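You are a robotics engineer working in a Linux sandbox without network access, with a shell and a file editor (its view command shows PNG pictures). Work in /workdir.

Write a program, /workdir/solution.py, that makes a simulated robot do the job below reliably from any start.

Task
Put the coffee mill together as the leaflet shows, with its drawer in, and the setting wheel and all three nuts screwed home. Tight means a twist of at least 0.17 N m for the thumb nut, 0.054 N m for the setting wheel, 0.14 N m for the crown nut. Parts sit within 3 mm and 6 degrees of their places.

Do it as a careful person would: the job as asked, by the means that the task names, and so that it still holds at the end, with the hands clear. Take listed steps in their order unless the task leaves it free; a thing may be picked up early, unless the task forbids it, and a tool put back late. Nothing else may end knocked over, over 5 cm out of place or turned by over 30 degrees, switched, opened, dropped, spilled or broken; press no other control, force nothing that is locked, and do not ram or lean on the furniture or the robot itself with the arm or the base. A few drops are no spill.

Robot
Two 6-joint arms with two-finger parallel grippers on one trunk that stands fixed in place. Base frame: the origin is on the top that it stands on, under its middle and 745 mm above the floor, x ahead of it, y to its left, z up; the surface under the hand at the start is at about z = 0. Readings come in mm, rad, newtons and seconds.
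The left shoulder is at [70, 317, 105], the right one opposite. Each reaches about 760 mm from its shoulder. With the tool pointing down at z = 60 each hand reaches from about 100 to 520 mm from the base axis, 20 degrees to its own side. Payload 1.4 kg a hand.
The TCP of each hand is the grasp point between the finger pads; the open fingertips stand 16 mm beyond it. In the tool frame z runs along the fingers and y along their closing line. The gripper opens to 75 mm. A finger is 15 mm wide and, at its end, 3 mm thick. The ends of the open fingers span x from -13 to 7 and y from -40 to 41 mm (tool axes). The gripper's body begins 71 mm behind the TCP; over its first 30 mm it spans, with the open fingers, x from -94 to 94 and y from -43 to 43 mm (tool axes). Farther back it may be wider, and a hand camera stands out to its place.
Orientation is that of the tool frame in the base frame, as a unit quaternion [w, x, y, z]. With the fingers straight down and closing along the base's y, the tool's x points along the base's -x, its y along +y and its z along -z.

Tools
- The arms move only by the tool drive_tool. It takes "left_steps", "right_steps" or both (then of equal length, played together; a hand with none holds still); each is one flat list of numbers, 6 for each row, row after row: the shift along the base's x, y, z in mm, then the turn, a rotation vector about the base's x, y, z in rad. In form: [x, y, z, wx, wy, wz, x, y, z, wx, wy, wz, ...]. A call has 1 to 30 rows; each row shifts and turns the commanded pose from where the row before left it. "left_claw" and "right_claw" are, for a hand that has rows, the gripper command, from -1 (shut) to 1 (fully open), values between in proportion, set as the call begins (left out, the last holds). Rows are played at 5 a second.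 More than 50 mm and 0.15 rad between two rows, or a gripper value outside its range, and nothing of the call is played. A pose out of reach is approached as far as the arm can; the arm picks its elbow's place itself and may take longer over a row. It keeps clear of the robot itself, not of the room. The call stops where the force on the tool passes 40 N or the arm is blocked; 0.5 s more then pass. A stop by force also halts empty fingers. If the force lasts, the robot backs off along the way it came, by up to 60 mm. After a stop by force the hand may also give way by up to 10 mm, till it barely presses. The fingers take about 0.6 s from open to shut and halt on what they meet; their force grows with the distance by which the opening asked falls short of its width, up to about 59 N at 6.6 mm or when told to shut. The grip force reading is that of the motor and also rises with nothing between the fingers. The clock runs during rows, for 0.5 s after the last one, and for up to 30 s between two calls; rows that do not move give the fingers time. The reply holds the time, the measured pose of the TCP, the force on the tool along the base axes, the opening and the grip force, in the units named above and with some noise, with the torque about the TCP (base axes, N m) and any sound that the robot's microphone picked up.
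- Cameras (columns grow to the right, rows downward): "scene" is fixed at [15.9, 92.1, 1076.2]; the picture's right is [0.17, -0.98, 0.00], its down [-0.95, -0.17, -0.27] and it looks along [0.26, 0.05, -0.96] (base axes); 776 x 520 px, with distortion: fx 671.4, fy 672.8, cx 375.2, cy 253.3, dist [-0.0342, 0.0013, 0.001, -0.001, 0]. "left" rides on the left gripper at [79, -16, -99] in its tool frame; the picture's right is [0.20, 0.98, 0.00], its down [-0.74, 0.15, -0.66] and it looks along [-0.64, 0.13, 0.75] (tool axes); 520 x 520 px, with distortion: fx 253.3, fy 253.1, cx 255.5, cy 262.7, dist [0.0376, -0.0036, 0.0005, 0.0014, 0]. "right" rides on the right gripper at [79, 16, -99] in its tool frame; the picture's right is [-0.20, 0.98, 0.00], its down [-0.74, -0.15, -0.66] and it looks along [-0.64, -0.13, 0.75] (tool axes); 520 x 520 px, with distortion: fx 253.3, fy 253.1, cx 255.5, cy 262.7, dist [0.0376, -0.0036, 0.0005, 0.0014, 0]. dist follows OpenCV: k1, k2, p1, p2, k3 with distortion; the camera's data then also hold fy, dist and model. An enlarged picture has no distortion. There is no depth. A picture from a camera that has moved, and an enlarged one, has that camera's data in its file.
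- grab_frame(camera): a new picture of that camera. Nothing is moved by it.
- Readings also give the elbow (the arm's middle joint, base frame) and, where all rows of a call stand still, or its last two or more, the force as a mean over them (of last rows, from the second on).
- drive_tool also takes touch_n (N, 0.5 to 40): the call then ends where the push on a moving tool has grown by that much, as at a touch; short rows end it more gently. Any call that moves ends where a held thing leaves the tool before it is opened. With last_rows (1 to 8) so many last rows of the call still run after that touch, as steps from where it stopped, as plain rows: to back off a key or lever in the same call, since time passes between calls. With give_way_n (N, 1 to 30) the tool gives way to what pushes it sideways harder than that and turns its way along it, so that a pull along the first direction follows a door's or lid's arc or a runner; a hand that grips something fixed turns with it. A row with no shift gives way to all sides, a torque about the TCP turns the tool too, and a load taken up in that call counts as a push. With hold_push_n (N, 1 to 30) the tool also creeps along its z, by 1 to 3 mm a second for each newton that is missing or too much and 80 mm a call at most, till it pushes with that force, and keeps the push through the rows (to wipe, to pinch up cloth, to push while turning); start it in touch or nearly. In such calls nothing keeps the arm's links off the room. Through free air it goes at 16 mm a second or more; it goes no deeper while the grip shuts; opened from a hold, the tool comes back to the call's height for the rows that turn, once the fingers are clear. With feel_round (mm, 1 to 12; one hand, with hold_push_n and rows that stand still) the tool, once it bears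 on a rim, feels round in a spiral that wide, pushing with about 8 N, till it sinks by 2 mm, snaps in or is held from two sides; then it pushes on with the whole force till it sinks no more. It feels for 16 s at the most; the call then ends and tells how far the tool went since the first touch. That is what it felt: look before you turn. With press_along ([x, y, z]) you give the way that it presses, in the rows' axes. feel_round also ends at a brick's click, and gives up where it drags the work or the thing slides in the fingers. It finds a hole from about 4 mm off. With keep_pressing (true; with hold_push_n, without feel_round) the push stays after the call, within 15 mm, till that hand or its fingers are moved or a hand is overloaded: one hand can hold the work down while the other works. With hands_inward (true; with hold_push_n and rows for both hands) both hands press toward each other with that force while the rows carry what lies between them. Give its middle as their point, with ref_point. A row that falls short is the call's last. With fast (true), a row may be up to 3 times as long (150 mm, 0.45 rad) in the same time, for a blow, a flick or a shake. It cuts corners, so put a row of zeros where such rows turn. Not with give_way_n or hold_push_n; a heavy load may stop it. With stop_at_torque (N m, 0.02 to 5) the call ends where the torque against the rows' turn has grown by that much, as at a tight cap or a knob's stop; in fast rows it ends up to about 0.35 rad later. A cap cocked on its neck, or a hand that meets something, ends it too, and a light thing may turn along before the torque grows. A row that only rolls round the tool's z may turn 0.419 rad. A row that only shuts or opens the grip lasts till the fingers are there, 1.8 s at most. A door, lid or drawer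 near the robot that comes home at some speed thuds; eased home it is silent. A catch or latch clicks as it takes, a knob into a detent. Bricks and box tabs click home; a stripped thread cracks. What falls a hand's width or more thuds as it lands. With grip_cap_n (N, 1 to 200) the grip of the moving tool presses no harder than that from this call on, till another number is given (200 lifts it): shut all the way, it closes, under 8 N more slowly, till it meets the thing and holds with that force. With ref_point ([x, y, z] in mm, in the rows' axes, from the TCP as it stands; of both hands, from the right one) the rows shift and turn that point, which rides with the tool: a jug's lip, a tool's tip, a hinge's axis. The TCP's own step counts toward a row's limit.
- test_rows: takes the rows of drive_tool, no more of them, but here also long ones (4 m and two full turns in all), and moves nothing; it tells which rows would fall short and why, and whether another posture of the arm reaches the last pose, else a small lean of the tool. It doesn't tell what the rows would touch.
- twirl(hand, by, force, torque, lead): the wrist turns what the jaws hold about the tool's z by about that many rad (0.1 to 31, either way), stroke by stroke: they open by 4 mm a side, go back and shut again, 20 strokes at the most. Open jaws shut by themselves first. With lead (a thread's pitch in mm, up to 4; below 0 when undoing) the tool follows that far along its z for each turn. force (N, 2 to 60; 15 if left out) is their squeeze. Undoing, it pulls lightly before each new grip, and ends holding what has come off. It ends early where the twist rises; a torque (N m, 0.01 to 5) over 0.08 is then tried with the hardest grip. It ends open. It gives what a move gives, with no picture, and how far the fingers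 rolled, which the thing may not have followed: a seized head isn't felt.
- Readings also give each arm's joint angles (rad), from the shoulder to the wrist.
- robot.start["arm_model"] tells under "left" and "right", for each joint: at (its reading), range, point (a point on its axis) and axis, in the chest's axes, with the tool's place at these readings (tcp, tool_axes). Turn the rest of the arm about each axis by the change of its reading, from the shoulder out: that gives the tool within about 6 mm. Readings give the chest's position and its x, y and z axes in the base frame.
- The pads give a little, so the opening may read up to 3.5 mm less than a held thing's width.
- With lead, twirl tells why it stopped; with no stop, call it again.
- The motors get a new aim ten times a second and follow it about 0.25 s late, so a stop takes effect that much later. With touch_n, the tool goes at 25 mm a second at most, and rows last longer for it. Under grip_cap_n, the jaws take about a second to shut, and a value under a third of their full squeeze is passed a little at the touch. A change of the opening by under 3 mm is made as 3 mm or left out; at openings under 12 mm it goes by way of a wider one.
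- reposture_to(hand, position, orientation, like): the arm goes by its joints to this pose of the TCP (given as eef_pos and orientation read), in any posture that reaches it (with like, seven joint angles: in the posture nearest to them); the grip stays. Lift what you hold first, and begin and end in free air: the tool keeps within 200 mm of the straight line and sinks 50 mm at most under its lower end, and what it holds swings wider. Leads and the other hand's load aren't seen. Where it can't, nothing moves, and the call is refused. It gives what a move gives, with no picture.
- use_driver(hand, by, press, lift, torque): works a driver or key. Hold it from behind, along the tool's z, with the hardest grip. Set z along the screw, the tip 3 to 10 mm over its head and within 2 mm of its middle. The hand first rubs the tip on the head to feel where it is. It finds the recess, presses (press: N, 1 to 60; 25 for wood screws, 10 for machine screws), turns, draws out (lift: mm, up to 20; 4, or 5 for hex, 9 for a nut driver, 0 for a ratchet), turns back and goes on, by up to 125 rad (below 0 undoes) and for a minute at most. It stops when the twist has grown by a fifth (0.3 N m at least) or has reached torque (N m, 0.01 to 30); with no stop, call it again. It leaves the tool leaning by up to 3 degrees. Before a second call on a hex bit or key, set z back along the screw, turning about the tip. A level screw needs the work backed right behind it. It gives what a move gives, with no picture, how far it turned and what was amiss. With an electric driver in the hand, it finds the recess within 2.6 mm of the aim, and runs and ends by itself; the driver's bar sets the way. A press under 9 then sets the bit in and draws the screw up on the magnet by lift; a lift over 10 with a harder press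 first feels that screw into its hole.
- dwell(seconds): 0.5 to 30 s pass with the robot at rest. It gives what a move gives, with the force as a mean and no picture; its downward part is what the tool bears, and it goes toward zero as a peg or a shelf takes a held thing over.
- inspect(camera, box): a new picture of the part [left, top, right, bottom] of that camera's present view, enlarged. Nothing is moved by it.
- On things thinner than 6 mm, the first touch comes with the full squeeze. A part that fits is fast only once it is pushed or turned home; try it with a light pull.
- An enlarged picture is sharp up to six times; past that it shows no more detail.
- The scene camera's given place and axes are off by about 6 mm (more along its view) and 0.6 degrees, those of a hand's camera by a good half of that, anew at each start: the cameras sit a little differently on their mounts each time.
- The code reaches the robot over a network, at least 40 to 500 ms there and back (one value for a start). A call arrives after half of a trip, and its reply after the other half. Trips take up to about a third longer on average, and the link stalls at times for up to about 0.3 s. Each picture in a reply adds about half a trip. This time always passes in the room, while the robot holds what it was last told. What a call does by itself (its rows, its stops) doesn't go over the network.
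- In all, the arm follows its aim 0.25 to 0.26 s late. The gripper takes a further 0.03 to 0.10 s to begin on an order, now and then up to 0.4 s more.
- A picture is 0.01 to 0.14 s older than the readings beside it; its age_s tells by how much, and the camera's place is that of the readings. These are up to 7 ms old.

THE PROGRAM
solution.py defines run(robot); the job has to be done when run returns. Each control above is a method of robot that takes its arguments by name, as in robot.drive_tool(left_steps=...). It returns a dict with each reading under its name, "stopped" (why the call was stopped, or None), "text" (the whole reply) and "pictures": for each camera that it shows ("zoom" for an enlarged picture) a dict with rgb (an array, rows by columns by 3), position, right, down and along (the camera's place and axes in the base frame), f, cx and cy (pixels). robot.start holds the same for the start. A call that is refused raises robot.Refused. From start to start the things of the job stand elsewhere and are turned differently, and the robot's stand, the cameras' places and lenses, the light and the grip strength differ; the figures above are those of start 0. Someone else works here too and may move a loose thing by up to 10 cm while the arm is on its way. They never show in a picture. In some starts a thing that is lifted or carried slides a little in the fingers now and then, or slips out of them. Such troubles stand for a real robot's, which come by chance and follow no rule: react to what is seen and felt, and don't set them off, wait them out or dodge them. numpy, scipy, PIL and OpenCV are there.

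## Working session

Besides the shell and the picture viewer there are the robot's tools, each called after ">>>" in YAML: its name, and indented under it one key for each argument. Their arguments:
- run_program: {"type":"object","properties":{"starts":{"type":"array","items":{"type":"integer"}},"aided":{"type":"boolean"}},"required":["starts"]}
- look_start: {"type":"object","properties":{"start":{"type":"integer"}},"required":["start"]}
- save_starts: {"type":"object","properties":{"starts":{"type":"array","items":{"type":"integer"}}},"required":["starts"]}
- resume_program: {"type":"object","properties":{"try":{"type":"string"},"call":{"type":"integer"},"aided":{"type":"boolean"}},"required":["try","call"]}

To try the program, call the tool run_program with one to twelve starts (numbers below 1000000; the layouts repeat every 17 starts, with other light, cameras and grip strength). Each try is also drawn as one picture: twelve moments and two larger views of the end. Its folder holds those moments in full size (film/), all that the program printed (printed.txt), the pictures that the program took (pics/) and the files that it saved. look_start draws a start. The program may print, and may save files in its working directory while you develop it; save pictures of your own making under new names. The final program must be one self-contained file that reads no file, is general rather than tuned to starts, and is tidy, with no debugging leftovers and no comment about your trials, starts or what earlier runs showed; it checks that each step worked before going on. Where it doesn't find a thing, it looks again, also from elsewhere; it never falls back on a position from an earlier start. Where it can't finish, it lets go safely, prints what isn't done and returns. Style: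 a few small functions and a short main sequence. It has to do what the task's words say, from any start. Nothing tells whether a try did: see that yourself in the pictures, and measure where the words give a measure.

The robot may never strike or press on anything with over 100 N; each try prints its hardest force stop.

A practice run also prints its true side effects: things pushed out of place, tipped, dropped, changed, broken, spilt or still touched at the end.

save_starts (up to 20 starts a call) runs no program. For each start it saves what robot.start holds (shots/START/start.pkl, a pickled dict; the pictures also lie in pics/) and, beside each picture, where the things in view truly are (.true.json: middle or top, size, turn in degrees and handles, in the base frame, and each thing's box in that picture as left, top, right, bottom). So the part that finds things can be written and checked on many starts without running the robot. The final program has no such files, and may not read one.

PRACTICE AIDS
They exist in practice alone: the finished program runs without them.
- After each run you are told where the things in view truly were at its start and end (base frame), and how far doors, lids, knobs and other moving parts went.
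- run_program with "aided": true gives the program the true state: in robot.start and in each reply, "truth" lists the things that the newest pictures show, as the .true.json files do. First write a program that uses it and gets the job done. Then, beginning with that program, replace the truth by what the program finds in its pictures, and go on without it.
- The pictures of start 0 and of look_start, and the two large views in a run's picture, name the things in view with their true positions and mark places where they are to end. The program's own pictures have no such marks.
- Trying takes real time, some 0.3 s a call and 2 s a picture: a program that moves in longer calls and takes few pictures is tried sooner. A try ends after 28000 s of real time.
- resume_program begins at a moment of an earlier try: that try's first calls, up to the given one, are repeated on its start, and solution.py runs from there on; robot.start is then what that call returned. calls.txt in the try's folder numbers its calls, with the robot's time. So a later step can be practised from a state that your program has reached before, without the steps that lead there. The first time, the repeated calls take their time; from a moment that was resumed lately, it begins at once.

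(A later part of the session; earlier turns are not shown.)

>>> run_program:
  starts: [202,203,204,206,209,210,211,214,215,216,217,218]

```text
start 202: the program ran to its end; ended at 1841 s after 1156 calls; force stops 0; side effects: none; picture: runs/061_start202/film.png
truly, at the start (base frame, mm): mill box middle [354.0, 203.0, 69.0], turned -67.0 degrees; grounds drawer middle [292.0, 540.0, 29.0], turned -100.0 degrees; burr seat middle [275.0, 407.0, 21.0], turned -10.0 degrees; burr ring middle [418.0, 451.0, 18.0], turned -100.0 degrees; burr spindle middle [410.0, 376.0, 64.0], turned -100.0 degrees; bean hopper middle [428.0, -208.0, 24.0], turned -92.0 degrees; brass pillar middle [441.0, 551.0, 33.0], turned -100.0 degrees; brass pillar middle [433.0, 506.0, 33.0], turned -100.0 degrees; bearing bridge middle [402.0, -117.0, 19.0], turned -2.0 degrees; mill crank middle [343.0, -52.0, 34.0], turned -2.0 degrees; thumb nut middle [247.0, -226.0, 14.0], turned -92.0 degrees; setting wheel middle [315.0, -169.0, 13.0], turned -92.0 degrees; crown nut middle [312.0, -228.0, 17.0], turned -92.0 degrees; crank board middle [351.0, -140.0, 8.0], turned -92.0 degrees; burr board middle [345.0, 468.0, 11.0], turned -100.0 degrees; leaflet middle [618.0, 174.0, 133.0], turned -88.0 degrees
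truly, at the end (base frame, mm): mill box middle [229.0, 105.0, 69.0], turned -81.0 degrees; grounds drawer middle [215.0, 102.0, 31.0], turned -81.0 degrees; burr seat middle [238.0, 107.0, 66.0], turned -81.0 degrees; burr ring middle [238.0, 106.0, 77.0], turned -171.0 degrees; burr spindle middle [238.0, 107.0, 111.0], turned -168.0 degrees; bean hopper middle [239.0, 106.0, 97.0], turned -21.0 degrees; brass pillar middle [229.0, 156.0, 92.0], turned -168.0 degrees; brass pillar middle [245.0, 56.0, 92.0], turned -169.0 degrees; mill crank middle [242.0, 87.0, 161.0], turned -80.0 degrees; burr board middle [345.0, 468.0, 11.0], turned -100.0 degrees
Trouble with the drawer: the drawer pushes the box away.

start 203: the program ran to its end; ended at 1993 s after 1134 calls; force stops 0; side effects: none; picture: runs/061_start203/film.png
truly, at the start (base frame, mm): mill box middle [364.0, 183.0, 69.0], turned -95.0 degrees; grounds drawer middle [244.0, 496.0, 29.0], turned -80.0 degrees; burr seat middle [274.0, 365.0, 21.0], turned 10.0 degrees; burr ring middle [393.0, 456.0, 18.0], turned -80.0 degrees; burr spindle middle [411.0, 382.0, 64.0], turned -80.0 degrees; bean hopper middle [443.0, -160.0, 24.0], turned -87.0 degrees; brass pillar middle [379.0, 557.0, 33.0], turned -80.0 degrees; brass pillar middle [388.0, 512.0, 33.0], turned -80.0 degrees; bearing bridge middle [409.0, -71.0, 19.0], turned 3.0 degrees; thrust washer middle [274.0, -78.0, 18.0], turned -87.0 degrees; mill crank middle [344.0, -12.0, 34.0], turned 3.0 degrees; thumb nut middle [262.0, -139.0, 14.0], turned -87.0 degrees; thumb nut middle [265.0, -194.0, 14.0], turned -87.0 degrees; setting wheel middle [327.0, -131.0, 13.0], turned -87.0 degrees; crown nut middle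 [330.0, -191.0, 17.0], turned -87.0 degrees; burr board middle [318.0, 447.0, 11.0], turned -80.0 degrees
truly, at the end (base frame, mm): mill box middle [246.0, 110.0, 69.0], turned -83.0 degrees; grounds drawer middle [232.0, 108.0, 31.0], turned -83.0 degrees; burr seat middle [255.0, 110.0, 66.0], turned -82.0 degrees; burr ring middle [255.0, 110.0, 77.0], turned -172.0 degrees; burr spindle middle [255.0, 110.0, 111.0], turned -176.0 degrees; bean hopper middle [255.0, 109.0, 97.0], turned -22.0 degrees; brass pillar middle [261.0, 61.0, 92.0], turned -167.0 degrees; brass pillar middle [248.0, 161.0, 92.0], turned -139.0 degrees; bearing bridge middle [255.0, 110.0, 120.0], turned -83.0 degrees; mill crank middle [258.0, 90.0, 161.0], turned -82.0 degrees; thumb nut middle [248.0, 160.0, 129.0], turned -32.0 degrees; thumb nut middle [261.0, 61.0, 129.0], turned -63.0 degrees; setting wheel middle [255.0, 110.0, 133.0], turned -80.0 degrees; crown nut middle [255.0, 110.0, 160.0], turned 28.0 degrees; burr board middle [318.0, 447.0, 11.0], turned -79.0 degrees
Trouble with the crown nut: the left hand doesn't reach.

start 204: the program ran to its end; ended at 1767 s after 1176 calls; force stops 0; side effects: none; picture: runs/061_start204/film.png
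truly, at the start (base frame, mm): mill box middle [335.0, 201.0, 69.0], turned -58.0 degrees; grounds drawer middle [273.0, 498.0, 29.0], turned -83.0 degrees; burr seat middle [297.0, 366.0, 21.0], turned 7.0 degrees; burr ring middle [420.0, 451.0, 18.0], turned -83.0 degrees; burr spindle middle [435.0, 376.0, 64.0], turned -83.0 degrees; bean hopper middle [447.0, -203.0, 24.0], turned -90.0 degrees; brass pillar middle [412.0, 553.0, 33.0], turned -83.0 degrees; brass pillar middle [418.0, 507.0, 33.0], turned -83.0 degrees; bearing bridge middle [416.0, -113.0, 19.0], turned 0.0 degrees; thrust washer middle [281.0, -114.0, 18.0], turned -90.0 degrees; mill crank middle [355.0, -50.0, 34.0], turned 0.0 degrees; thumb nut middle [267.0, -174.0, 14.0], turned -90.0 degrees; thumb nut middle [267.0, -229.0, 14.0], turned -90.0 degrees; setting wheel middle [332.0, -168.0, 13.0], turned -90.0 degrees; crown nut middle [332.0, -228.0, 17.0], turned -90.0 degrees; crank board middle [367.0, -138.0, 8.0], turned -90.0 degrees
truly, at the end (base frame, mm): mill box middle [235.0, 88.0, 69.0], turned -91.0 degrees; grounds drawer middle [221.0, 88.0, 31.0], turned -91.0 degrees; burr seat middle [244.0, 87.0, 66.0], turned -92.0 degrees; burr ring middle [244.0, 87.0, 77.0], turned 180.0 degrees; burr spindle middle [245.0, 87.0, 111.0], turned -179.0 degrees; bean hopper middle [244.0, 88.0, 97.0], turned -29.0 degrees; brass pillar middle [243.0, 37.0, 92.0], turned -175.0 degrees; brass pillar middle [245.0, 138.0, 92.0], turned -153.0 degrees; bearing bridge middle [244.0, 88.0, 120.0], turned -92.0 degrees; mill crank middle [245.0, 68.0, 161.0], turned -90.0 degrees; thumb nut middle [245.0, 138.0, 129.0], turned -39.0 degrees; thumb nut middle [243.0, 38.0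, 129.0], turned 5.0 degrees; setting wheel middle [245.0, 87.0, 133.0], turned -87.0 degrees; crown nut middle [245.0, 88.0, 161.0], turned -17.0 degrees; burr board middle [345.0, 445.0, 11.0], turned -82.0 degrees
Trouble with the second pillar: the second pillar has slipped.

start 206: the program ran to its end; ended at 1713 s after 1116 calls; force stops 0; side effects: none; picture: runs/061_start206/film.png
truly, at the start (base frame, mm): mill box middle [292.0, 181.0, 69.0], turned -94.0 degrees; grounds drawer middle [255.0, 519.0, 29.0], turned -85.0 degrees; burr seat middle [274.0, 386.0, 21.0], turned 5.0 degrees; burr ring middle [400.0, 466.0, 18.0], turned -85.0 degrees; burr spindle middle [413.0, 391.0, 64.0], turned -85.0 degrees; bean hopper middle [443.0, -175.0, 24.0], turned -88.0 degrees; brass pillar middle [396.0, 568.0, 33.0], turned -85.0 degrees; brass pillar middle [400.0, 523.0, 33.0], turned -85.0 degrees; bearing bridge middle [410.0, -86.0, 19.0], turned 2.0 degrees; thrust washer middle [275.0, -90.0, 18.0], turned -88.0 degrees; mill crank middle [347.0, -25.0, 34.0], turned 2.0 degrees; thumb nut middle [262.0, -151.0, 14.0], turned -88.0 degrees; thumb nut middle [264.0, -206.0, 14.0], turned -88.0 degrees; setting wheel middle [327.0, -144.0, 13.0], turned -88.0 degrees; crown nut middle [329.0, -204.0, 17.0], turned -88.0 degrees; burr board middle [325.0, 463.0, 11.0], turned -85.0 degrees
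truly, at the end (base frame, mm): mill box middle [231.0, 88.0, 69.0], turned -92.0 degrees; grounds drawer middle [217.0, 89.0, 31.0], turned -92.0 degrees; burr seat middle [239.0, 88.0, 66.0], turned -92.0 degrees; burr ring middle [240.0, 88.0, 77.0], turned 178.0 degrees; burr spindle middle [239.0, 87.0, 111.0], turned -180.0 degrees; bean hopper middle [240.0, 88.0, 97.0], turned -32.0 degrees; brass pillar middle [238.0, 38.0, 92.0], turned -173.0 degrees; brass pillar middle [241.0, 139.0, 92.0], turned -155.0 degrees; bearing bridge middle [239.0, 88.0, 120.0], turned -92.0 degrees; mill crank middle [239.0, 67.0, 161.0], turned -92.0 degrees; thumb nut middle [241.0, 138.0, 129.0], turned -37.0 degrees; thumb nut middle [238.0, 38.0, 129.0], turned -39.0 degrees; setting wheel middle [239.0, 87.0, 133.0], turned -84.0 degrees; crown nut middle [239.0, 87.0, 160.0], turned 28.0 degrees; burr board middle [325.0, 463.0, 11.0], turned -85.0 degrees

start 209: the program ran to its end; ended at 2036 s after 1268 calls; force stops 0; side effects: none; picture: runs/061_start209/film.png
truly, at the start (base frame, mm): mill box middle [322.0, 195.0, 69.0], turned -96.0 degrees; grounds drawer middle [285.0, 524.0, 29.0], turned -89.0 degrees; burr seat middle [294.0, 390.0, 21.0], turned 1.0 degrees; burr ring middle [426.0, 461.0, 18.0], turned -89.0 degrees; burr spindle middle [432.0, 385.0, 64.0], turned -89.0 degrees; bean hopper middle [446.0, -169.0, 24.0], turned -90.0 degrees; brass pillar middle [428.0, 563.0, 33.0], turned -89.0 degrees; brass pillar middle [429.0, 517.0, 33.0], turned -89.0 degrees; bearing bridge middle [415.0, -79.0, 19.0], turned 0.0 degrees; thrust washer middle [280.0, -80.0, 18.0], turned -90.0 degrees; mill crank middle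 [354.0, -16.0, 34.0], turned 0.0 degrees; thumb nut middle [266.0, -140.0, 14.0], turned -90.0 degrees; thumb nut middle [266.0, -195.0, 14.0], turned -90.0 degrees; setting wheel middle [331.0, -134.0, 13.0], turned -90.0 degrees; crown nut middle [331.0, -194.0, 17.0], turned -90.0 degrees; crank board middle [365.0, -104.0, 8.0], turned -90.0 degrees
truly, at the end (base frame, mm): mill box middle [232.0, 105.0, 69.0], turned -91.0 degrees; grounds drawer middle [218.0, 105.0, 31.0], turned -91.0 degrees; burr seat middle [241.0, 104.0, 66.0], turned -91.0 degrees; burr ring middle [241.0, 103.0, 77.0], turned 179.0 degrees; burr spindle middle [240.0, 103.0, 111.0], turned 178.0 degrees; bean hopper middle [241.0, 103.0, 97.0], turned -29.0 degrees; brass pillar middle [239.0, 54.0, 92.0], turned -165.0 degrees; brass pillar middle [242.0, 155.0, 92.0], turned -153.0 degrees; bearing bridge middle [240.0, 104.0, 120.0], turned -92.0 degrees; mill crank middle [239.0, 84.0, 161.0], turned -91.0 degrees; thumb nut middle [239.0, 55.0, 129.0], turned -52.0 degrees; thumb nut middle [241.0, 155.0, 129.0], turned -43.0 degrees; setting wheel middle [240.0, 103.0, 133.0], turned 95.0 degrees; crown nut middle [240.0, 103.0, 160.0], turned -53.0 degrees; burr board middle [349.0, 464.0, 11.0], turned -88.0 degrees
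Trouble with the second thumb nut: the fingers missed the second thumb nut.
Trouble with the setting wheel: the setting wheel isn't where it was.

start 210: the program ran to its end; ended at 2326 s after 1183 calls; force stops 1, the hardest at 40 N; side effects: none; picture: runs/061_start210/film.png
truly, at the start (base frame, mm): mill box middle [377.0, 183.0, 69.0], turned -96.0 degrees; grounds drawer middle [283.0, 522.0, 29.0], turned -94.0 degrees; burr seat middle [280.0, 388.0, 21.0], turned -4.0 degrees; burr ring middle [418.0, 446.0, 18.0], turned -94.0 degrees; burr spindle middle [417.0, 370.0, 64.0], turned -94.0 degrees; bean hopper middle [421.0, -191.0, 24.0], turned -88.0 degrees; brass pillar middle [430.0, 548.0, 33.0], turned -94.0 degrees; brass pillar middle [427.0, 502.0, 33.0], turned -94.0 degrees; bearing bridge middle [389.0, -102.0, 19.0], turned 2.0 degrees; thrust washer middle [254.0, -106.0, 18.0], turned -88.0 degrees; mill crank middle [326.0, -41.0, 34.0], turned 2.0 degrees; thumb nut middle [241.0, -166.0, 14.0], turned -88.0 degrees; thumb nut middle [242.0, -221.0, 14.0], turned -88.0 degrees; setting wheel middle [305.0, -159.0, 13.0], turned -88.0 degrees; crown nut middle [307.0, -219.0, 17.0], turned -88.0 degrees; crank board middle [340.0, -128.0, 8.0], turned -88.0 degrees
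truly, at the end (base frame, mm): mill box middle [228.0, 90.0, 69.0], turned -92.0 degrees; grounds drawer middle [213.0, 90.0, 31.0], turned -92.0 degrees; burr seat middle [237.0, 90.0, 66.0], turned -92.0 degrees; burr ring middle [238.0, 90.0, 77.0], turned 178.0 degrees; burr spindle middle [238.0, 90.0, 111.0], turned 178.0 degrees; bean hopper middle [238.0, 90.0, 97.0], turned -33.0 degrees; brass pillar middle [238.0, 140.0, 92.0], turned -149.0 degrees; brass pillar middle [235.0, 40.0, 92.0], turned 180.0 degrees; bearing bridge middle [237.0, 90.0, 120.0], turned -92.0 degrees; mill crank middle [237.0, 70.0, 161.0], turned -92.0 degrees; thumb nut middle [238.0, 140.0, 129.0], turned -40.0 degrees; thumb nut middle [235.0, 40.0, 129.0], turned -46.0 degrees; setting wheel middle [238.0, 90.0, 133.0], turned -91.0 degrees; crown nut middle [238.0, 90.0, 160.0], turned -39.0 degrees; burr board middle [343.0, 456.0, 11.0], turned -94.0 degrees
Trouble with the setting wheel: the setting wheel isn't where it was.

start 211: the program ran to its end; ended at 1906 s after 1143 calls; force stops 0; side effects: none; picture: runs/061_start211/film.png
truly, at the start (base frame, mm): mill box middle [377.0, 193.0, 69.0], turned -107.0 degrees; grounds drawer middle [294.0, 518.0, 29.0], turned -95.0 degrees; burr seat middle [290.0, 384.0, 21.0], turned -5.0 degrees; burr ring middle [428.0, 442.0, 18.0], turned -95.0 degrees; burr spindle middle [427.0, 365.0, 64.0], turned -95.0 degrees; bean hopper middle [425.0, -161.0, 24.0], turned -89.0 degrees; brass pillar middle [441.0, 543.0, 33.0], turned -95.0 degrees; brass pillar middle [437.0, 497.0, 33.0], turned -95.0 degrees; bearing bridge middle [393.0, -72.0, 19.0], turned 1.0 degrees; thrust washer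 middle [258.0, -76.0, 18.0], turned -89.0 degrees; mill crank middle [330.0, -11.0, 34.0], turned 1.0 degrees; thumb nut middle [245.0, -136.0, 14.0], turned -89.0 degrees; thumb nut middle [246.0, -191.0, 14.0], turned -89.0 degrees; setting wheel middle [309.0, -129.0, 13.0], turned -89.0 degrees; crown nut middle [311.0, -189.0, 17.0], turned -89.0 degrees; crank board middle [344.0, -98.0, 8.0], turned -89.0 degrees
truly, at the end (base frame, mm): mill box middle [254.0, 117.0, 69.0], turned -82.0 degrees; grounds drawer middle [240.0, 115.0, 31.0], turned -82.0 degrees; burr seat middle [263.0, 119.0, 66.0], turned -82.0 degrees; burr ring middle [263.0, 119.0, 77.0], turned -168.0 degrees; burr spindle middle [263.0, 119.0, 111.0], turned 98.0 degrees; bean hopper middle [263.0, 118.0, 97.0], turned -21.0 degrees; brass pillar middle [270.0, 68.0, 92.0], turned -167.0 degrees; brass pillar middle [256.0, 168.0, 92.0], turned -144.0 degrees; bearing bridge middle [263.0, 118.0, 120.0], turned -82.0 degrees; mill crank middle [266.0, 99.0, 161.0], turned -81.0 degrees; thumb nut middle [270.0, 69.0, 129.0], turned -56.0 degrees; thumb nut middle [256.0, 168.0, 129.0], turned -31.0 degrees; setting wheel middle [263.0, 119.0, 133.0], turned -139.0 degrees; crown nut middle [263.0, 119.0, 160.0], turned -91.0 degrees; burr board middle [353.0, 451.0, 11.0], turned -95.0 degrees

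start 214: the program ran to its end; ended at 1939 s after 1014 calls; force stops 0; side effects: none; picture: runs/061_start214/film.png
truly, at the start (base frame, mm): mill box middle [219.0, 204.0, 69.0], turned -73.0 degrees; grounds drawer middle [189.0, 539.0, 29.0], turned -93.0 degrees; burr seat middle [188.0, 404.0, 21.0], turned -3.0 degrees; burr ring middle [324.0, 465.0, 18.0], turned -93.0 degrees; burr spindle middle [325.0, 389.0, 64.0], turned -93.0 degrees; bean hopper middle [335.0, -199.0, 24.0], turned -88.0 degrees; brass pillar middle [335.0, 566.0, 33.0], turned -93.0 degrees; brass pillar middle [332.0, 521.0, 33.0], turned -93.0 degrees; bearing bridge middle [302.0, -110.0, 19.0], turned 2.0 degrees; thrust washer middle [167.0, -114.0, 18.0], turned -88.0 degrees; mill crank middle [239.0, -49.0, 34.0], turned 2.0 degrees; thumb nut middle [154.0, -175.0, 14.0], turned -88.0 degrees; thumb nut middle [156.0, -230.0, 14.0], turned -88.0 degrees; setting wheel middle [219.0, -167.0, 13.0], turned -88.0 degrees; crown nut middle [221.0, -227.0, 17.0], turned -88.0 degrees; burr board middle [250.0, 473.0, 11.0], turned -93.0 degrees
truly, at the end (base frame, mm): mill box middle [235.0, 92.0, 69.0], turned -89.0 degrees; grounds drawer middle [221.0, 92.0, 31.0], turned -89.0 degrees; burr seat middle [245.0, 92.0, 67.0], turned -89.0 degrees; burr ring middle [245.0, 92.0, 77.0], turned 176.0 degrees; burr spindle middle [245.0, 92.0, 111.0], turned -150.0 degrees; bean hopper middle [245.0, 92.0, 97.0], turned -31.0 degrees; brass pillar middle [243.0, 143.0, 92.0], turned -175.0 degrees; brass pillar middle [244.0, 42.0, 92.0], turned -171.0 degrees; bearing bridge middle [244.0, 92.0, 120.0], turned -89.0 degrees; thrust washer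 middle [167.0, -114.0, 18.0], turned -88.0 degrees; mill crank middle [239.0, -49.0, 34.0], turned 2.0 degrees; thumb nut middle [243.0, 142.0, 129.0], turned -10.0 degrees; thumb nut middle [156.0, -230.0, 14.0], turned -88.0 degrees; setting wheel middle [219.0, -167.0, 13.0], turned -88.0 degrees; crown nut middle [221.0, -227.0, 17.0], turned -88.0 degrees; burr board middle [249.0, 474.0, 11.0], turned -93.0 degrees
Trouble with the second thumb nut: the fingers missed the second thumb nut.
Trouble with the second thumb nut: the second thumb nut can't be found.
Trouble with the second thumb nut: the second thumb nut can't be found.
Stopped: the second thumb nut couldn't be put on. Not done: second thumb nut, thrust washer, setting wheel, crank, crown nut.

start 215: the program ran to its end; ended at 2088 s after 1267 calls; force stops 0; side effects: none; picture: runs/061_start215/film.png
truly, at the start (base frame, mm): mill box middle [317.0, -96.0, 69.0], turned -89.0 degrees; grounds drawer middle [244.0, 302.0, 29.0], turned -97.0 degrees; burr seat middle [233.0, 168.0, 21.0], turned -7.0 degrees; burr ring middle [374.0, 219.0, 18.0], turned -97.0 degrees; burr spindle middle [369.0, 143.0, 64.0], turned -97.0 degrees; bean hopper middle [389.0, -404.0, 24.0], turned -90.0 degrees; brass pillar middle [391.0, 320.0, 33.0], turned -97.0 degrees; brass pillar middle [386.0, 274.0, 33.0], turned -97.0 degrees; bearing bridge middle [359.0, -314.0, 19.0], turned 0.0 degrees; mill crank middle [298.0, -251.0, 34.0], turned 0.0 degrees; thumb nut middle [209.0, -374.0, 14.0], turned -90.0 degrees; thumb nut middle [209.0, -429.0, 14.0], turned -90.0 degrees; setting wheel middle [274.0, -369.0, 13.0], turned -90.0 degrees; crown nut middle [274.0, -429.0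, 17.0], turned -90.0 degrees; crank board middle [309.0, -339.0, 8.0], turned -90.0 degrees; burr board middle [300.0, 233.0, 11.0], turned -97.0 degrees
truly, at the end (base frame, mm): mill box middle [231.0, -89.0, 69.0], turned 90.0 degrees; grounds drawer middle [246.0, -90.0, 31.0], turned 90.0 degrees; burr seat middle [224.0, -89.0, 66.0], turned -90.0 degrees; burr ring middle [224.0, -88.0, 77.0], turned 180.0 degrees; burr spindle middle [224.0, -88.0, 111.0], turned -176.0 degrees; bean hopper middle [224.0, -88.0, 97.0], turned -2.0 degrees; brass pillar middle [223.0, -39.0, 92.0], turned -149.0 degrees; brass pillar middle [222.0, -139.0, 92.0], turned 118.0 degrees; bearing bridge middle [223.0, -89.0, 120.0], turned 90.0 degrees; mill crank middle [223.0, -68.0, 161.0], turned 91.0 degrees; thumb nut middle [223.0, -39.0, 129.0], turned 52.0 degrees; thumb nut middle [223.0, -139.0, 129.0], turned 55.0 degrees; setting wheel middle [224.0, -88.0, 133.0], turned -71.0 degrees; crown nut middle [224.0, -88.0, 160.0], turned 14.0 degrees; crank board middle [309.0, -339.0, 8.0], turned -90.0 degrees; burr board middle [299.0, 233.0, 11.0], turned -97.0 degrees
Trouble with the burr seat: the box isn't where it was.

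start 216: the program ran to its end; ended at 2125 s after 1158 calls; force stops 0; side effects: none; picture: runs/061_start216/film.png
truly, at the start (base frame, mm): mill box middle [333.0, 199.0, 69.0], turned -93.0 degrees; grounds drawer middle [260.0, 497.0, 29.0], turned -86.0 degrees; burr seat middle [276.0, 364.0, 21.0], turned 4.0 degrees; burr ring middle [404.0, 442.0, 18.0], turned -86.0 degrees; burr spindle middle [415.0, 366.0, 64.0], turned -86.0 degrees; bean hopper middle [432.0, -187.0, 24.0], turned -84.0 degrees; brass pillar middle [401.0, 544.0, 33.0], turned -86.0 degrees; brass pillar middle [405.0, 498.0, 33.0], turned -86.0 degrees; bearing bridge middle [392.0, -101.0, 19.0], turned 6.0 degrees; thrust washer middle [258.0, -115.0, 18.0], turned -84.0 degrees; mill crank middle [325.0, -44.0, 34.0], turned 6.0 degrees; thumb nut middle [249.0, -176.0, 14.0], turned -84.0 degrees; thumb nut middle [255.0, -230.0, 14.0], turned -84.0 degrees; setting wheel middle [314.0, -164.0, 13.0], turned -84.0 degrees; crown nut middle [320.0, -224.0, 17.0], turned -84.0 degrees; crank board middle [345.0, -131.0, 8.0], turned -84.0 degrees
truly, at the end (base frame, mm): 
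Trouble with the first thumb nut: the left hand doesn't reach.
Trouble with the crown nut: the crown nut isn't where it was.
Trouble with the crown nut: the crown nut is out of reach.
Trouble with the crown nut: the crown nut is out of reach.
Trouble with the crown nut: the left hand was stopped: stopped in row 5 (left hand): the held thing left the tool; the commanded pose is now the measured one.
Trouble with the crown nut: the crown nut is out of reach.
Trouble with the crown nut: the crown nut is out of reach.
Trouble with the crown nut: the crown nut is out of reach.
Stopped: the crown nut couldn't be put on. Not done: crown nut.

start 217: the program ran to its end; ended at 1839 s after 1234 calls; force stops 0; side effects: none; picture: runs/061_start217/film.png
truly, at the start (base frame, mm): mill box middle [350.0, -71.0, 69.0], turned -81.0 degrees; grounds drawer middle [282.0, 305.0, 29.0], turned -97.0 degrees; burr seat middle [271.0, 171.0, 21.0], turned -7.0 degrees; burr ring middle [412.0, 222.0, 18.0], turned -97.0 degrees; burr spindle middle [407.0, 146.0, 64.0], turned -97.0 degrees; bean hopper middle [424.0, -389.0, 24.0], turned -85.0 degrees; brass pillar middle [430.0, 323.0, 33.0], turned -97.0 degrees; brass pillar middle [424.0, 277.0, 33.0], turned -97.0 degrees; bearing bridge middle [386.0, -302.0, 19.0], turned 5.0 degrees; thrust washer middle [252.0, -313.0, 18.0], turned -85.0 degrees; mill crank middle [320.0, -244.0, 34.0], turned 5.0 degrees; thumb nut middle [242.0, -374.0, 14.0], turned -85.0 degrees; setting wheel middle [306.0, -364.0, 13.0], turned -85.0 degrees; crown nut middle [311.0, -424.0, 17.0], turned -85.0 degrees; crank board middle [339.0, -331.0, 8.0], turned -85.0 degrees; burr board middle [338.0, 235.0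, 11.0], turned -97.0 degrees
truly, at the end (base frame, mm): mill box middle [214.0, -106.0, 69.0], turned 100.0 degrees; grounds drawer middle [228.0, -104.0, 31.0], turned 100.0 degrees; burr seat middle [206.0, -106.0, 66.0], turned -80.0 degrees; burr ring middle [206.0, -106.0, 77.0], turned -170.0 degrees; burr spindle middle [206.0, -106.0, 111.0], turned -174.0 degrees; bean hopper middle [206.0, -106.0, 97.0], turned 9.0 degrees; brass pillar middle [197.0, -57.0, 92.0], turned -170.0 degrees; brass pillar middle [214.0, -157.0, 92.0], turned 130.0 degrees; bearing bridge middle [205.0, -107.0, 120.0], turned 99.0 degrees; mill crank middle [202.0, -87.0, 161.0], turned 100.0 degrees; thumb nut middle [197.0, -58.0, 129.0], turned -3.0 degrees; thumb nut middle [214.0, -156.0, 129.0], turned -13.0 degrees; setting wheel middle [206.0, -107.0, 133.0], turned -55.0 degrees; crown nut middle [206.0, -107.0, 161.0], turned -53.0 degrees; crank board middle [339.0, -331.0, 8.0], turned -85.0 degrees
Trouble with the burr seat: the box isn't where it was.

start 218: the program ran to its end; ended at 2027 s after 1121 calls; force stops 0; side effects: none; picture: runs/061_start218/film.png
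truly, at the start (base frame, mm): mill box middle [196.0, 213.0, 69.0], turned -90.0 degrees; grounds drawer middle [195.0, 535.0, 29.0], turned -92.0 degrees; burr seat middle [197.0, 401.0, 21.0], turned -2.0 degrees; burr ring middle [332.0, 464.0, 18.0], turned -92.0 degrees; burr spindle middle [335.0, 388.0, 64.0], turned -92.0 degrees; bean hopper middle [330.0, -170.0, 24.0], turned -95.0 degrees; brass pillar middle [341.0, 566.0, 33.0], turned -92.0 degrees; brass pillar middle [339.0, 520.0, 33.0], turned -92.0 degrees; bearing bridge middle [307.0, -78.0, 19.0], turned -5.0 degrees; thrust washer middle [172.0, -67.0, 18.0], turned -95.0 degrees; mill crank middle [251.0, -10.0, 34.0], turned -5.0 degrees; thumb nut middle [153.0, -125.0, 14.0], turned -95.0 degrees; thumb nut middle [148.0, -180.0, 14.0], turned -95.0 degrees; setting wheel middle [218.0, -126.0, 13.0], turned -95.0 degrees; crown nut middle [213.0, -185.0, 17.0], turned -95.0 degrees; burr board middle [257.0, 471.0, 11.0], turned -92.0 degrees
truly, at the end (base frame, mm): mill box middle [245.0, 134.0, 69.0], turned -80.0 degrees; grounds drawer middle [230.0, 131.0, 31.0], turned -80.0 degrees; burr seat middle [253.0, 135.0, 66.0], turned -79.0 degrees; burr ring middle [253.0, 135.0, 77.0], turned -168.0 degrees; burr spindle middle [253.0, 135.0, 111.0], turned -170.0 degrees; bean hopper middle [253.0, 135.0, 97.0], turned -13.0 degrees; brass pillar middle [262.0, 86.0, 92.0], turned -162.0 degrees; brass pillar middle [244.0, 185.0, 92.0], turned -134.0 degrees; bearing bridge middle [253.0, 135.0, 120.0], turned -80.0 degrees; mill crank middle [256.0, 115.0, 161.0], turned -80.0 degrees; thumb nut middle [244.0, 185.0, 129.0], turned -26.0 degrees; thumb nut middle [262.0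, 86.0, 129.0], turned -61.0 degrees; setting wheel middle [253.0, 135.0, 133.0], turned -44.0 degrees; crown nut middle [253.0, 135.0, 160.0], turned -25.0 degrees; burr board middle [257.0, 471.0, 11.0], turned -92.0 degrees
Trouble with the crown nut: the left hand doesn't reach.
```

```bash
cd /workdir && cat dev/pics.py && for s in 214 216; do cat runs/061_start$s/printed.txt; ls runs/061_start$s; done
```

```text
import sys,glob,cv2,numpy as np,json,re
# pics.py run t0 t1 every [cols size]: pictures of an unlogged run between two times
d=glob.glob(f'/workdir/runs/{sys.argv[1]}*')[0]; t0,t1,ev=map(float,sys.argv[2:5]); cols=int(sys.argv[5]) if len(sys.argv)>5 else 6; size=int(sys.argv[6]) if len(sys.argv)>6 else 260
calls=[l.split() for l in open(d+'/calls.txt')]; ins=[(int(c[0]),float(c[1])) for c in calls if c[3]=='inspect']
P=sorted(glob.glob(d+'/pics/*_zoom.png'),key=lambda p:int(re.search(r'(\d+)_zoom',p)[1]))
print(len(ins),len(P))
sel=[(c,p) for c,p in zip(ins,P) if t0<=c[1]<=t1]
sel=[s for k,s in enumerate(sel) if k%ev<(2 if ev>2 else 1)]
g=[]
for (n,t),p in sel:
    im=cv2.resize(cv2.imread(p),(size,size),interpolation=cv2.INTER_AREA); cv2.putText(im,f'{n} {t:.0f}s',(3,14),0,.45,(0,255,255),1); g.append(im)
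while len(g)%cols: g.append(g[0]*0)
cv2.imwrite('/workdir/v/out.png',np.vstack([np.hstack(g[i:i+cols]) for i in range(0,len(g),cols)])); print(len(sel))
Trouble with the second thumb nut: the fingers missed the second thumb nut.
Trouble with the second thumb nut: the second thumb nut can't be found.
Trouble with the second thumb nut: the second thumb nut can't be found.
Stopped: the second thumb nut couldn't be put on. Not done: second thumb nut, thrust washer, setting wheel, crank, crown nut.
calls.txt
film
film.png
pics
printed.txt
solution.py
Trouble with the first thumb nut: the left hand doesn't reach.
Trouble with the crown nut: the crown nut isn't where it was.
Trouble with the crown nut: the crown nut is out of reach.
Trouble with the crown nut: the crown nut is out of reach.
Trouble with the crown nut: the left hand was stopped: stopped in row 5 (left hand): the held thing left the tool; the commanded pose is now the measured one.
Trouble with the crown nut: the crown nut is out of reach.
Trouble with the crown nut: the crown nut is out of reach.
Trouble with the crown nut: the crown nut is out of reach.
Stopped: the crown nut couldn't be put on. Not done: crown nut.
calls.txt
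film
film.png
pics
printed.txt
solution.py
```

View /workdir/runs/061_start214/film.png

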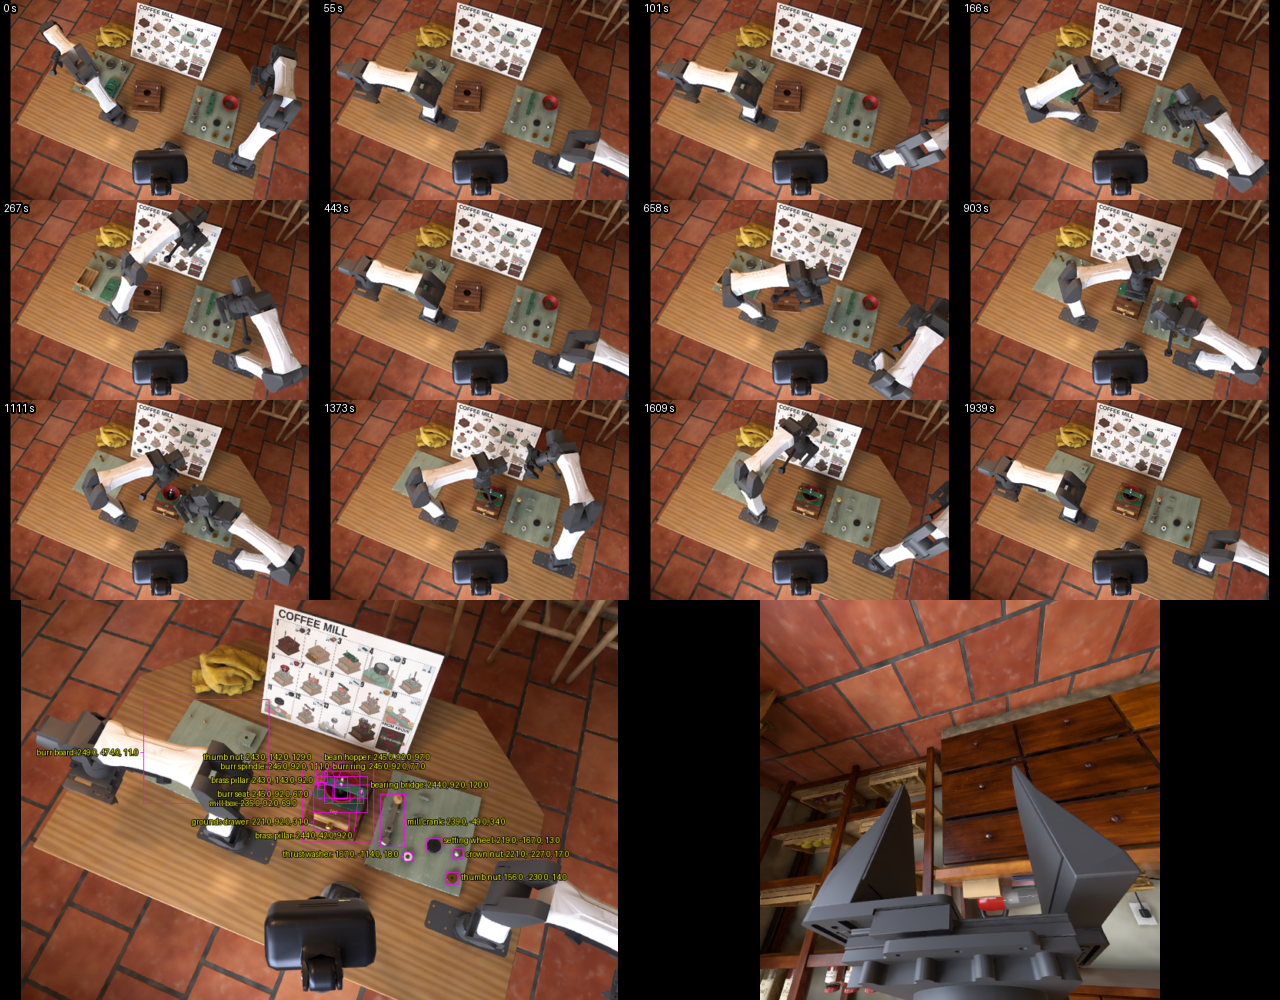

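View /workdir/runs/061_start216/film.png

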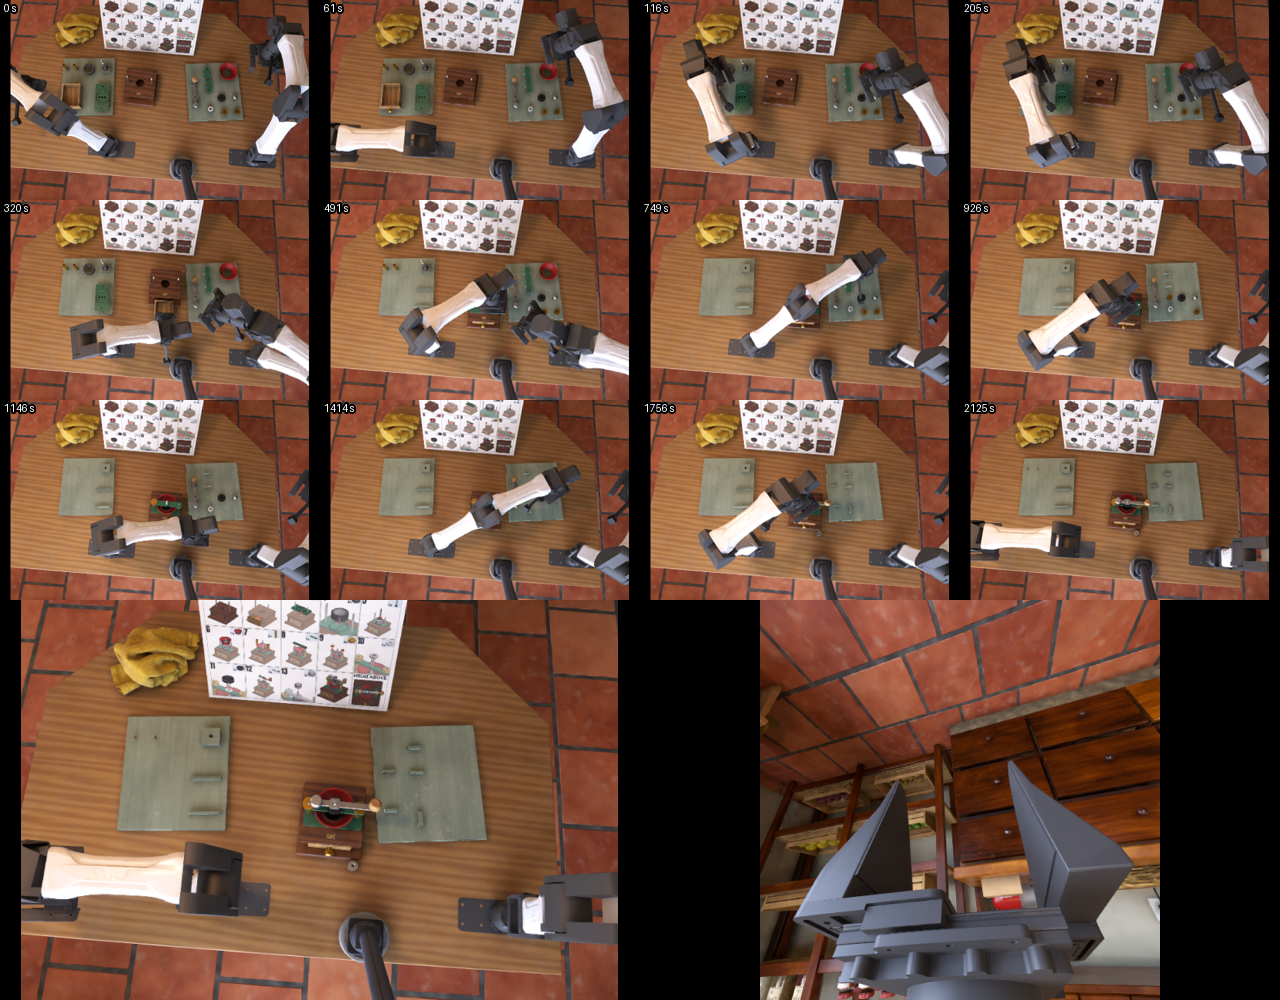

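View /workdir/runs/061_start202/film.png

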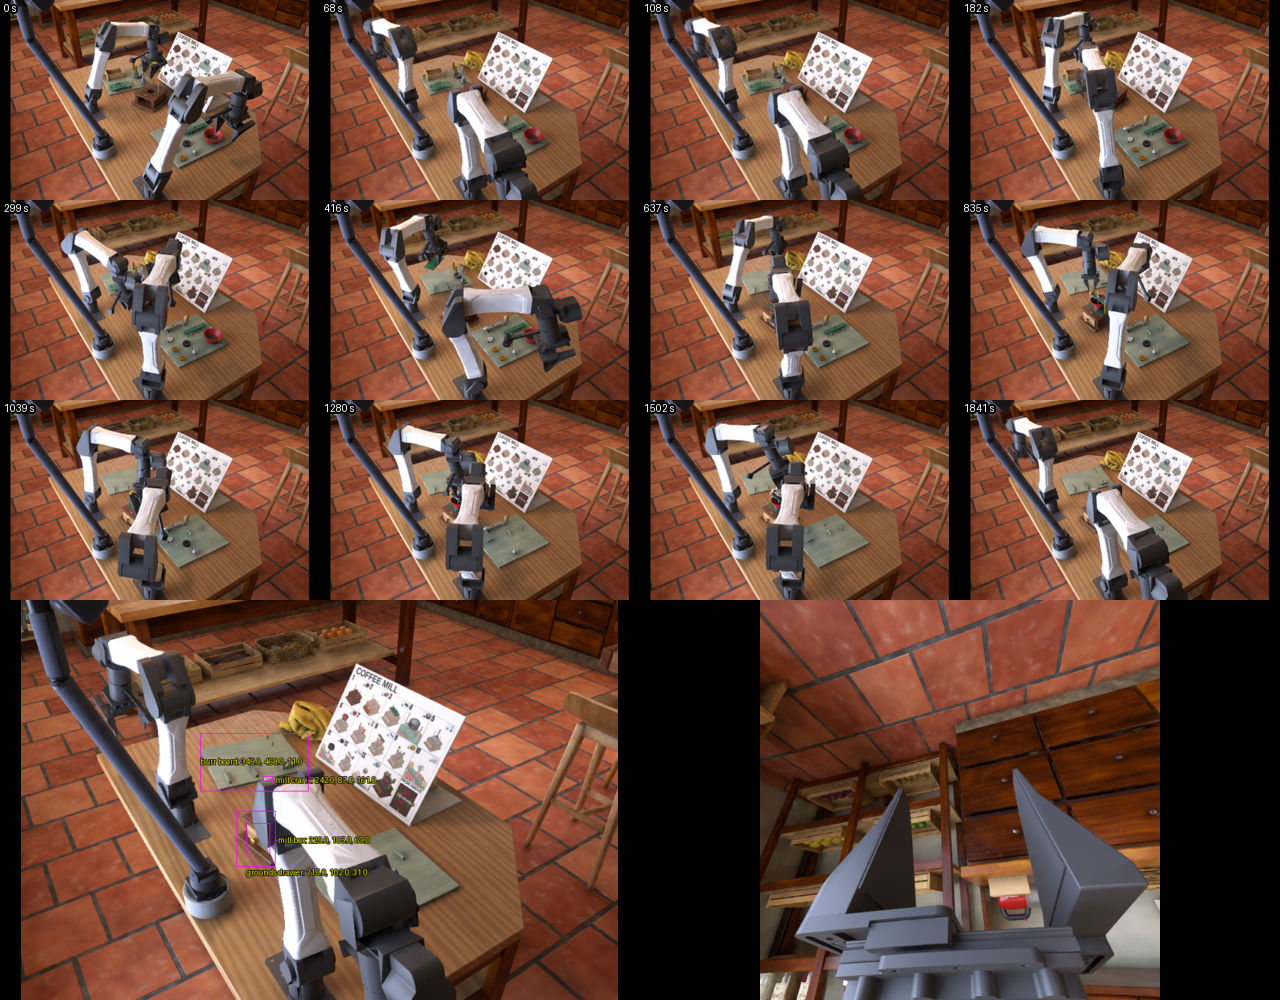

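```bash
cd /workdir && python dev/pics.py 061_start202 1740 1841 1 6 260 && cp v/out.png v/a202.png && awk '$2>1480' runs/061_start214/calls.txt | awk '{printf "%s:%s:%s ", $1,$2,substr($4,1,1)}' | cut -c1-3000; echo; python dev/pics.py 061_start214 1480 1720 1 8 200
```

```text
477 477
23
835:1481.8:d 836:1481.9:i 837:1490.8:d 838:1493.2:d 839:1499.9:d 840:1501.1:d 841:1501.2:i 842:1503.2:i 843:1511.5:d 844:1512.9:d 845:1513.0:i 846:1513.1:i 847:1521.1:d 848:1521.2:i 849:1521.3:i 850:1526.1:i 851:1532.9:d 852:1533.0:i 853:1539.0:d 854:1539.1:i 855:1539.2:i 856:1543.6:i 857:1549.9:d 858:1549.9:i 859:1555.5:d 860:1555.6:i 861:1555.7:i 862:1560.0:i 863:1568.2:d 864:1571.2:d 865:1571.3:i 866:1571.4:i 867:1576.2:d 868:1576.3:i 869:1576.4:i 870:1580.5:i 871:1586.5:d 872:1586.5:i 873:1591.1:d 874:1591.2:i 875:1591.3:i 876:1595.4:i 877:1600.1:d 878:1600.2:i 879:1600.4:i 880:1604.3:d 881:1604.4:i 882:1604.5:i 883:1608.8:i 884:1613.2:d 885:1613.3:i 886:1616.2:i 887:1617.9:i 888:1619.6:i 889:1621.2:i 890:1625.8:d 891:1625.9:i 892:1626.1:i 893:1630.4:i 894:1635.6:d 895:1635.7:i 896:1638.2:i 897:1639.8:i 898:1641.2:i 899:1642.8:i 900:1647.5:d 901:1647.6:i 902:1647.8:i 903:1652.3:i 904:1657.4:d 905:1657.5:i 906:1659.5:i 907:1661.9:i 908:1663.5:i 909:1665.0:i 910:1670.4:d 911:1670.5:i 912:1670.6:i 913:1675.0:i 914:1677.6:d 915:1678.8:d 916:1684.5:d 917:1684.5:i 918:1684.7:i 919:1689.9:d 920:1690.0:i 921:1690.1:i 922:1697.9:d 923:1698.0:i 924:1698.1:i 925:1708.3:d 926:1708.3:i 927:1717.5:d 928:1719.9:d 929:1726.7:d 930:1727.9:d 931:1728.0:i 932:1730.2:i 933:1738.6:d 934:1740.0:d 935:1740.1:i 936:1740.2:i 937:1748.1:d 938:1748.2:i 939:1748.3:i 940:1753.4:i 941:1760.1:d 942:1760.2:i 943:1766.2:d 944:1766.3:i 945:1766.5:i 946:1771.1:i 947:1777.4:d 948:1777.5:i 949:1783.4:d 950:1783.5:i 951:1783.6:i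 952:1788.3:i 953:1796.6:d 954:1799.6:d 955:1799.7:i 956:1799.8:i 957:1804.8:d 958:1804.9:i 959:1805.0:i 960:1809.1:i 961:1815.1:d 962:1815.2:i 963:1820.1:d 964:1820.2:i 965:1820.3:i 966:1825.2:i 967:1830.2:d 968:1830.3:i 969:1830.5:i 970:1834.6:d 971:1834.7:i 972:1834.8:i 973:1839.9:i 974:1844.3:d 975:1844.4:i 976:1847.5:i 977:1849.2:i 978:1851.0:i 979:1852.8:i 980:1858.4:d 981:1858.5:i 982:1858.7:i 983:1865.7:i 984:1869.2:i 985:1872.5:i 986:1876.1:i 987:1882.0:d 988:1882.0:i 989:1882.2:i 990:1886.6:i 991:1891.6:d 992:1891.7:i 993:1894.0:i 994:1895.6:i 995:1897.0:i 996:1898.6:i 997:1902.5:d 998:1902.6:i 999:1902.8:i 1000:1907.1:i 1001:1912.0:d 1002:1912.1:i 1003:1914.0:i 1004:1916.2:i 1005:1917.5:i 1006:1918.9:i 1007:1922.8:d 1008:1922.9:i 1009:1923.0:i 1010:1926.7:i 1011:1929.0:d 1012:1930.0:d 1013:1934.3:d 1014:1939.0:d 

554 554
61
```

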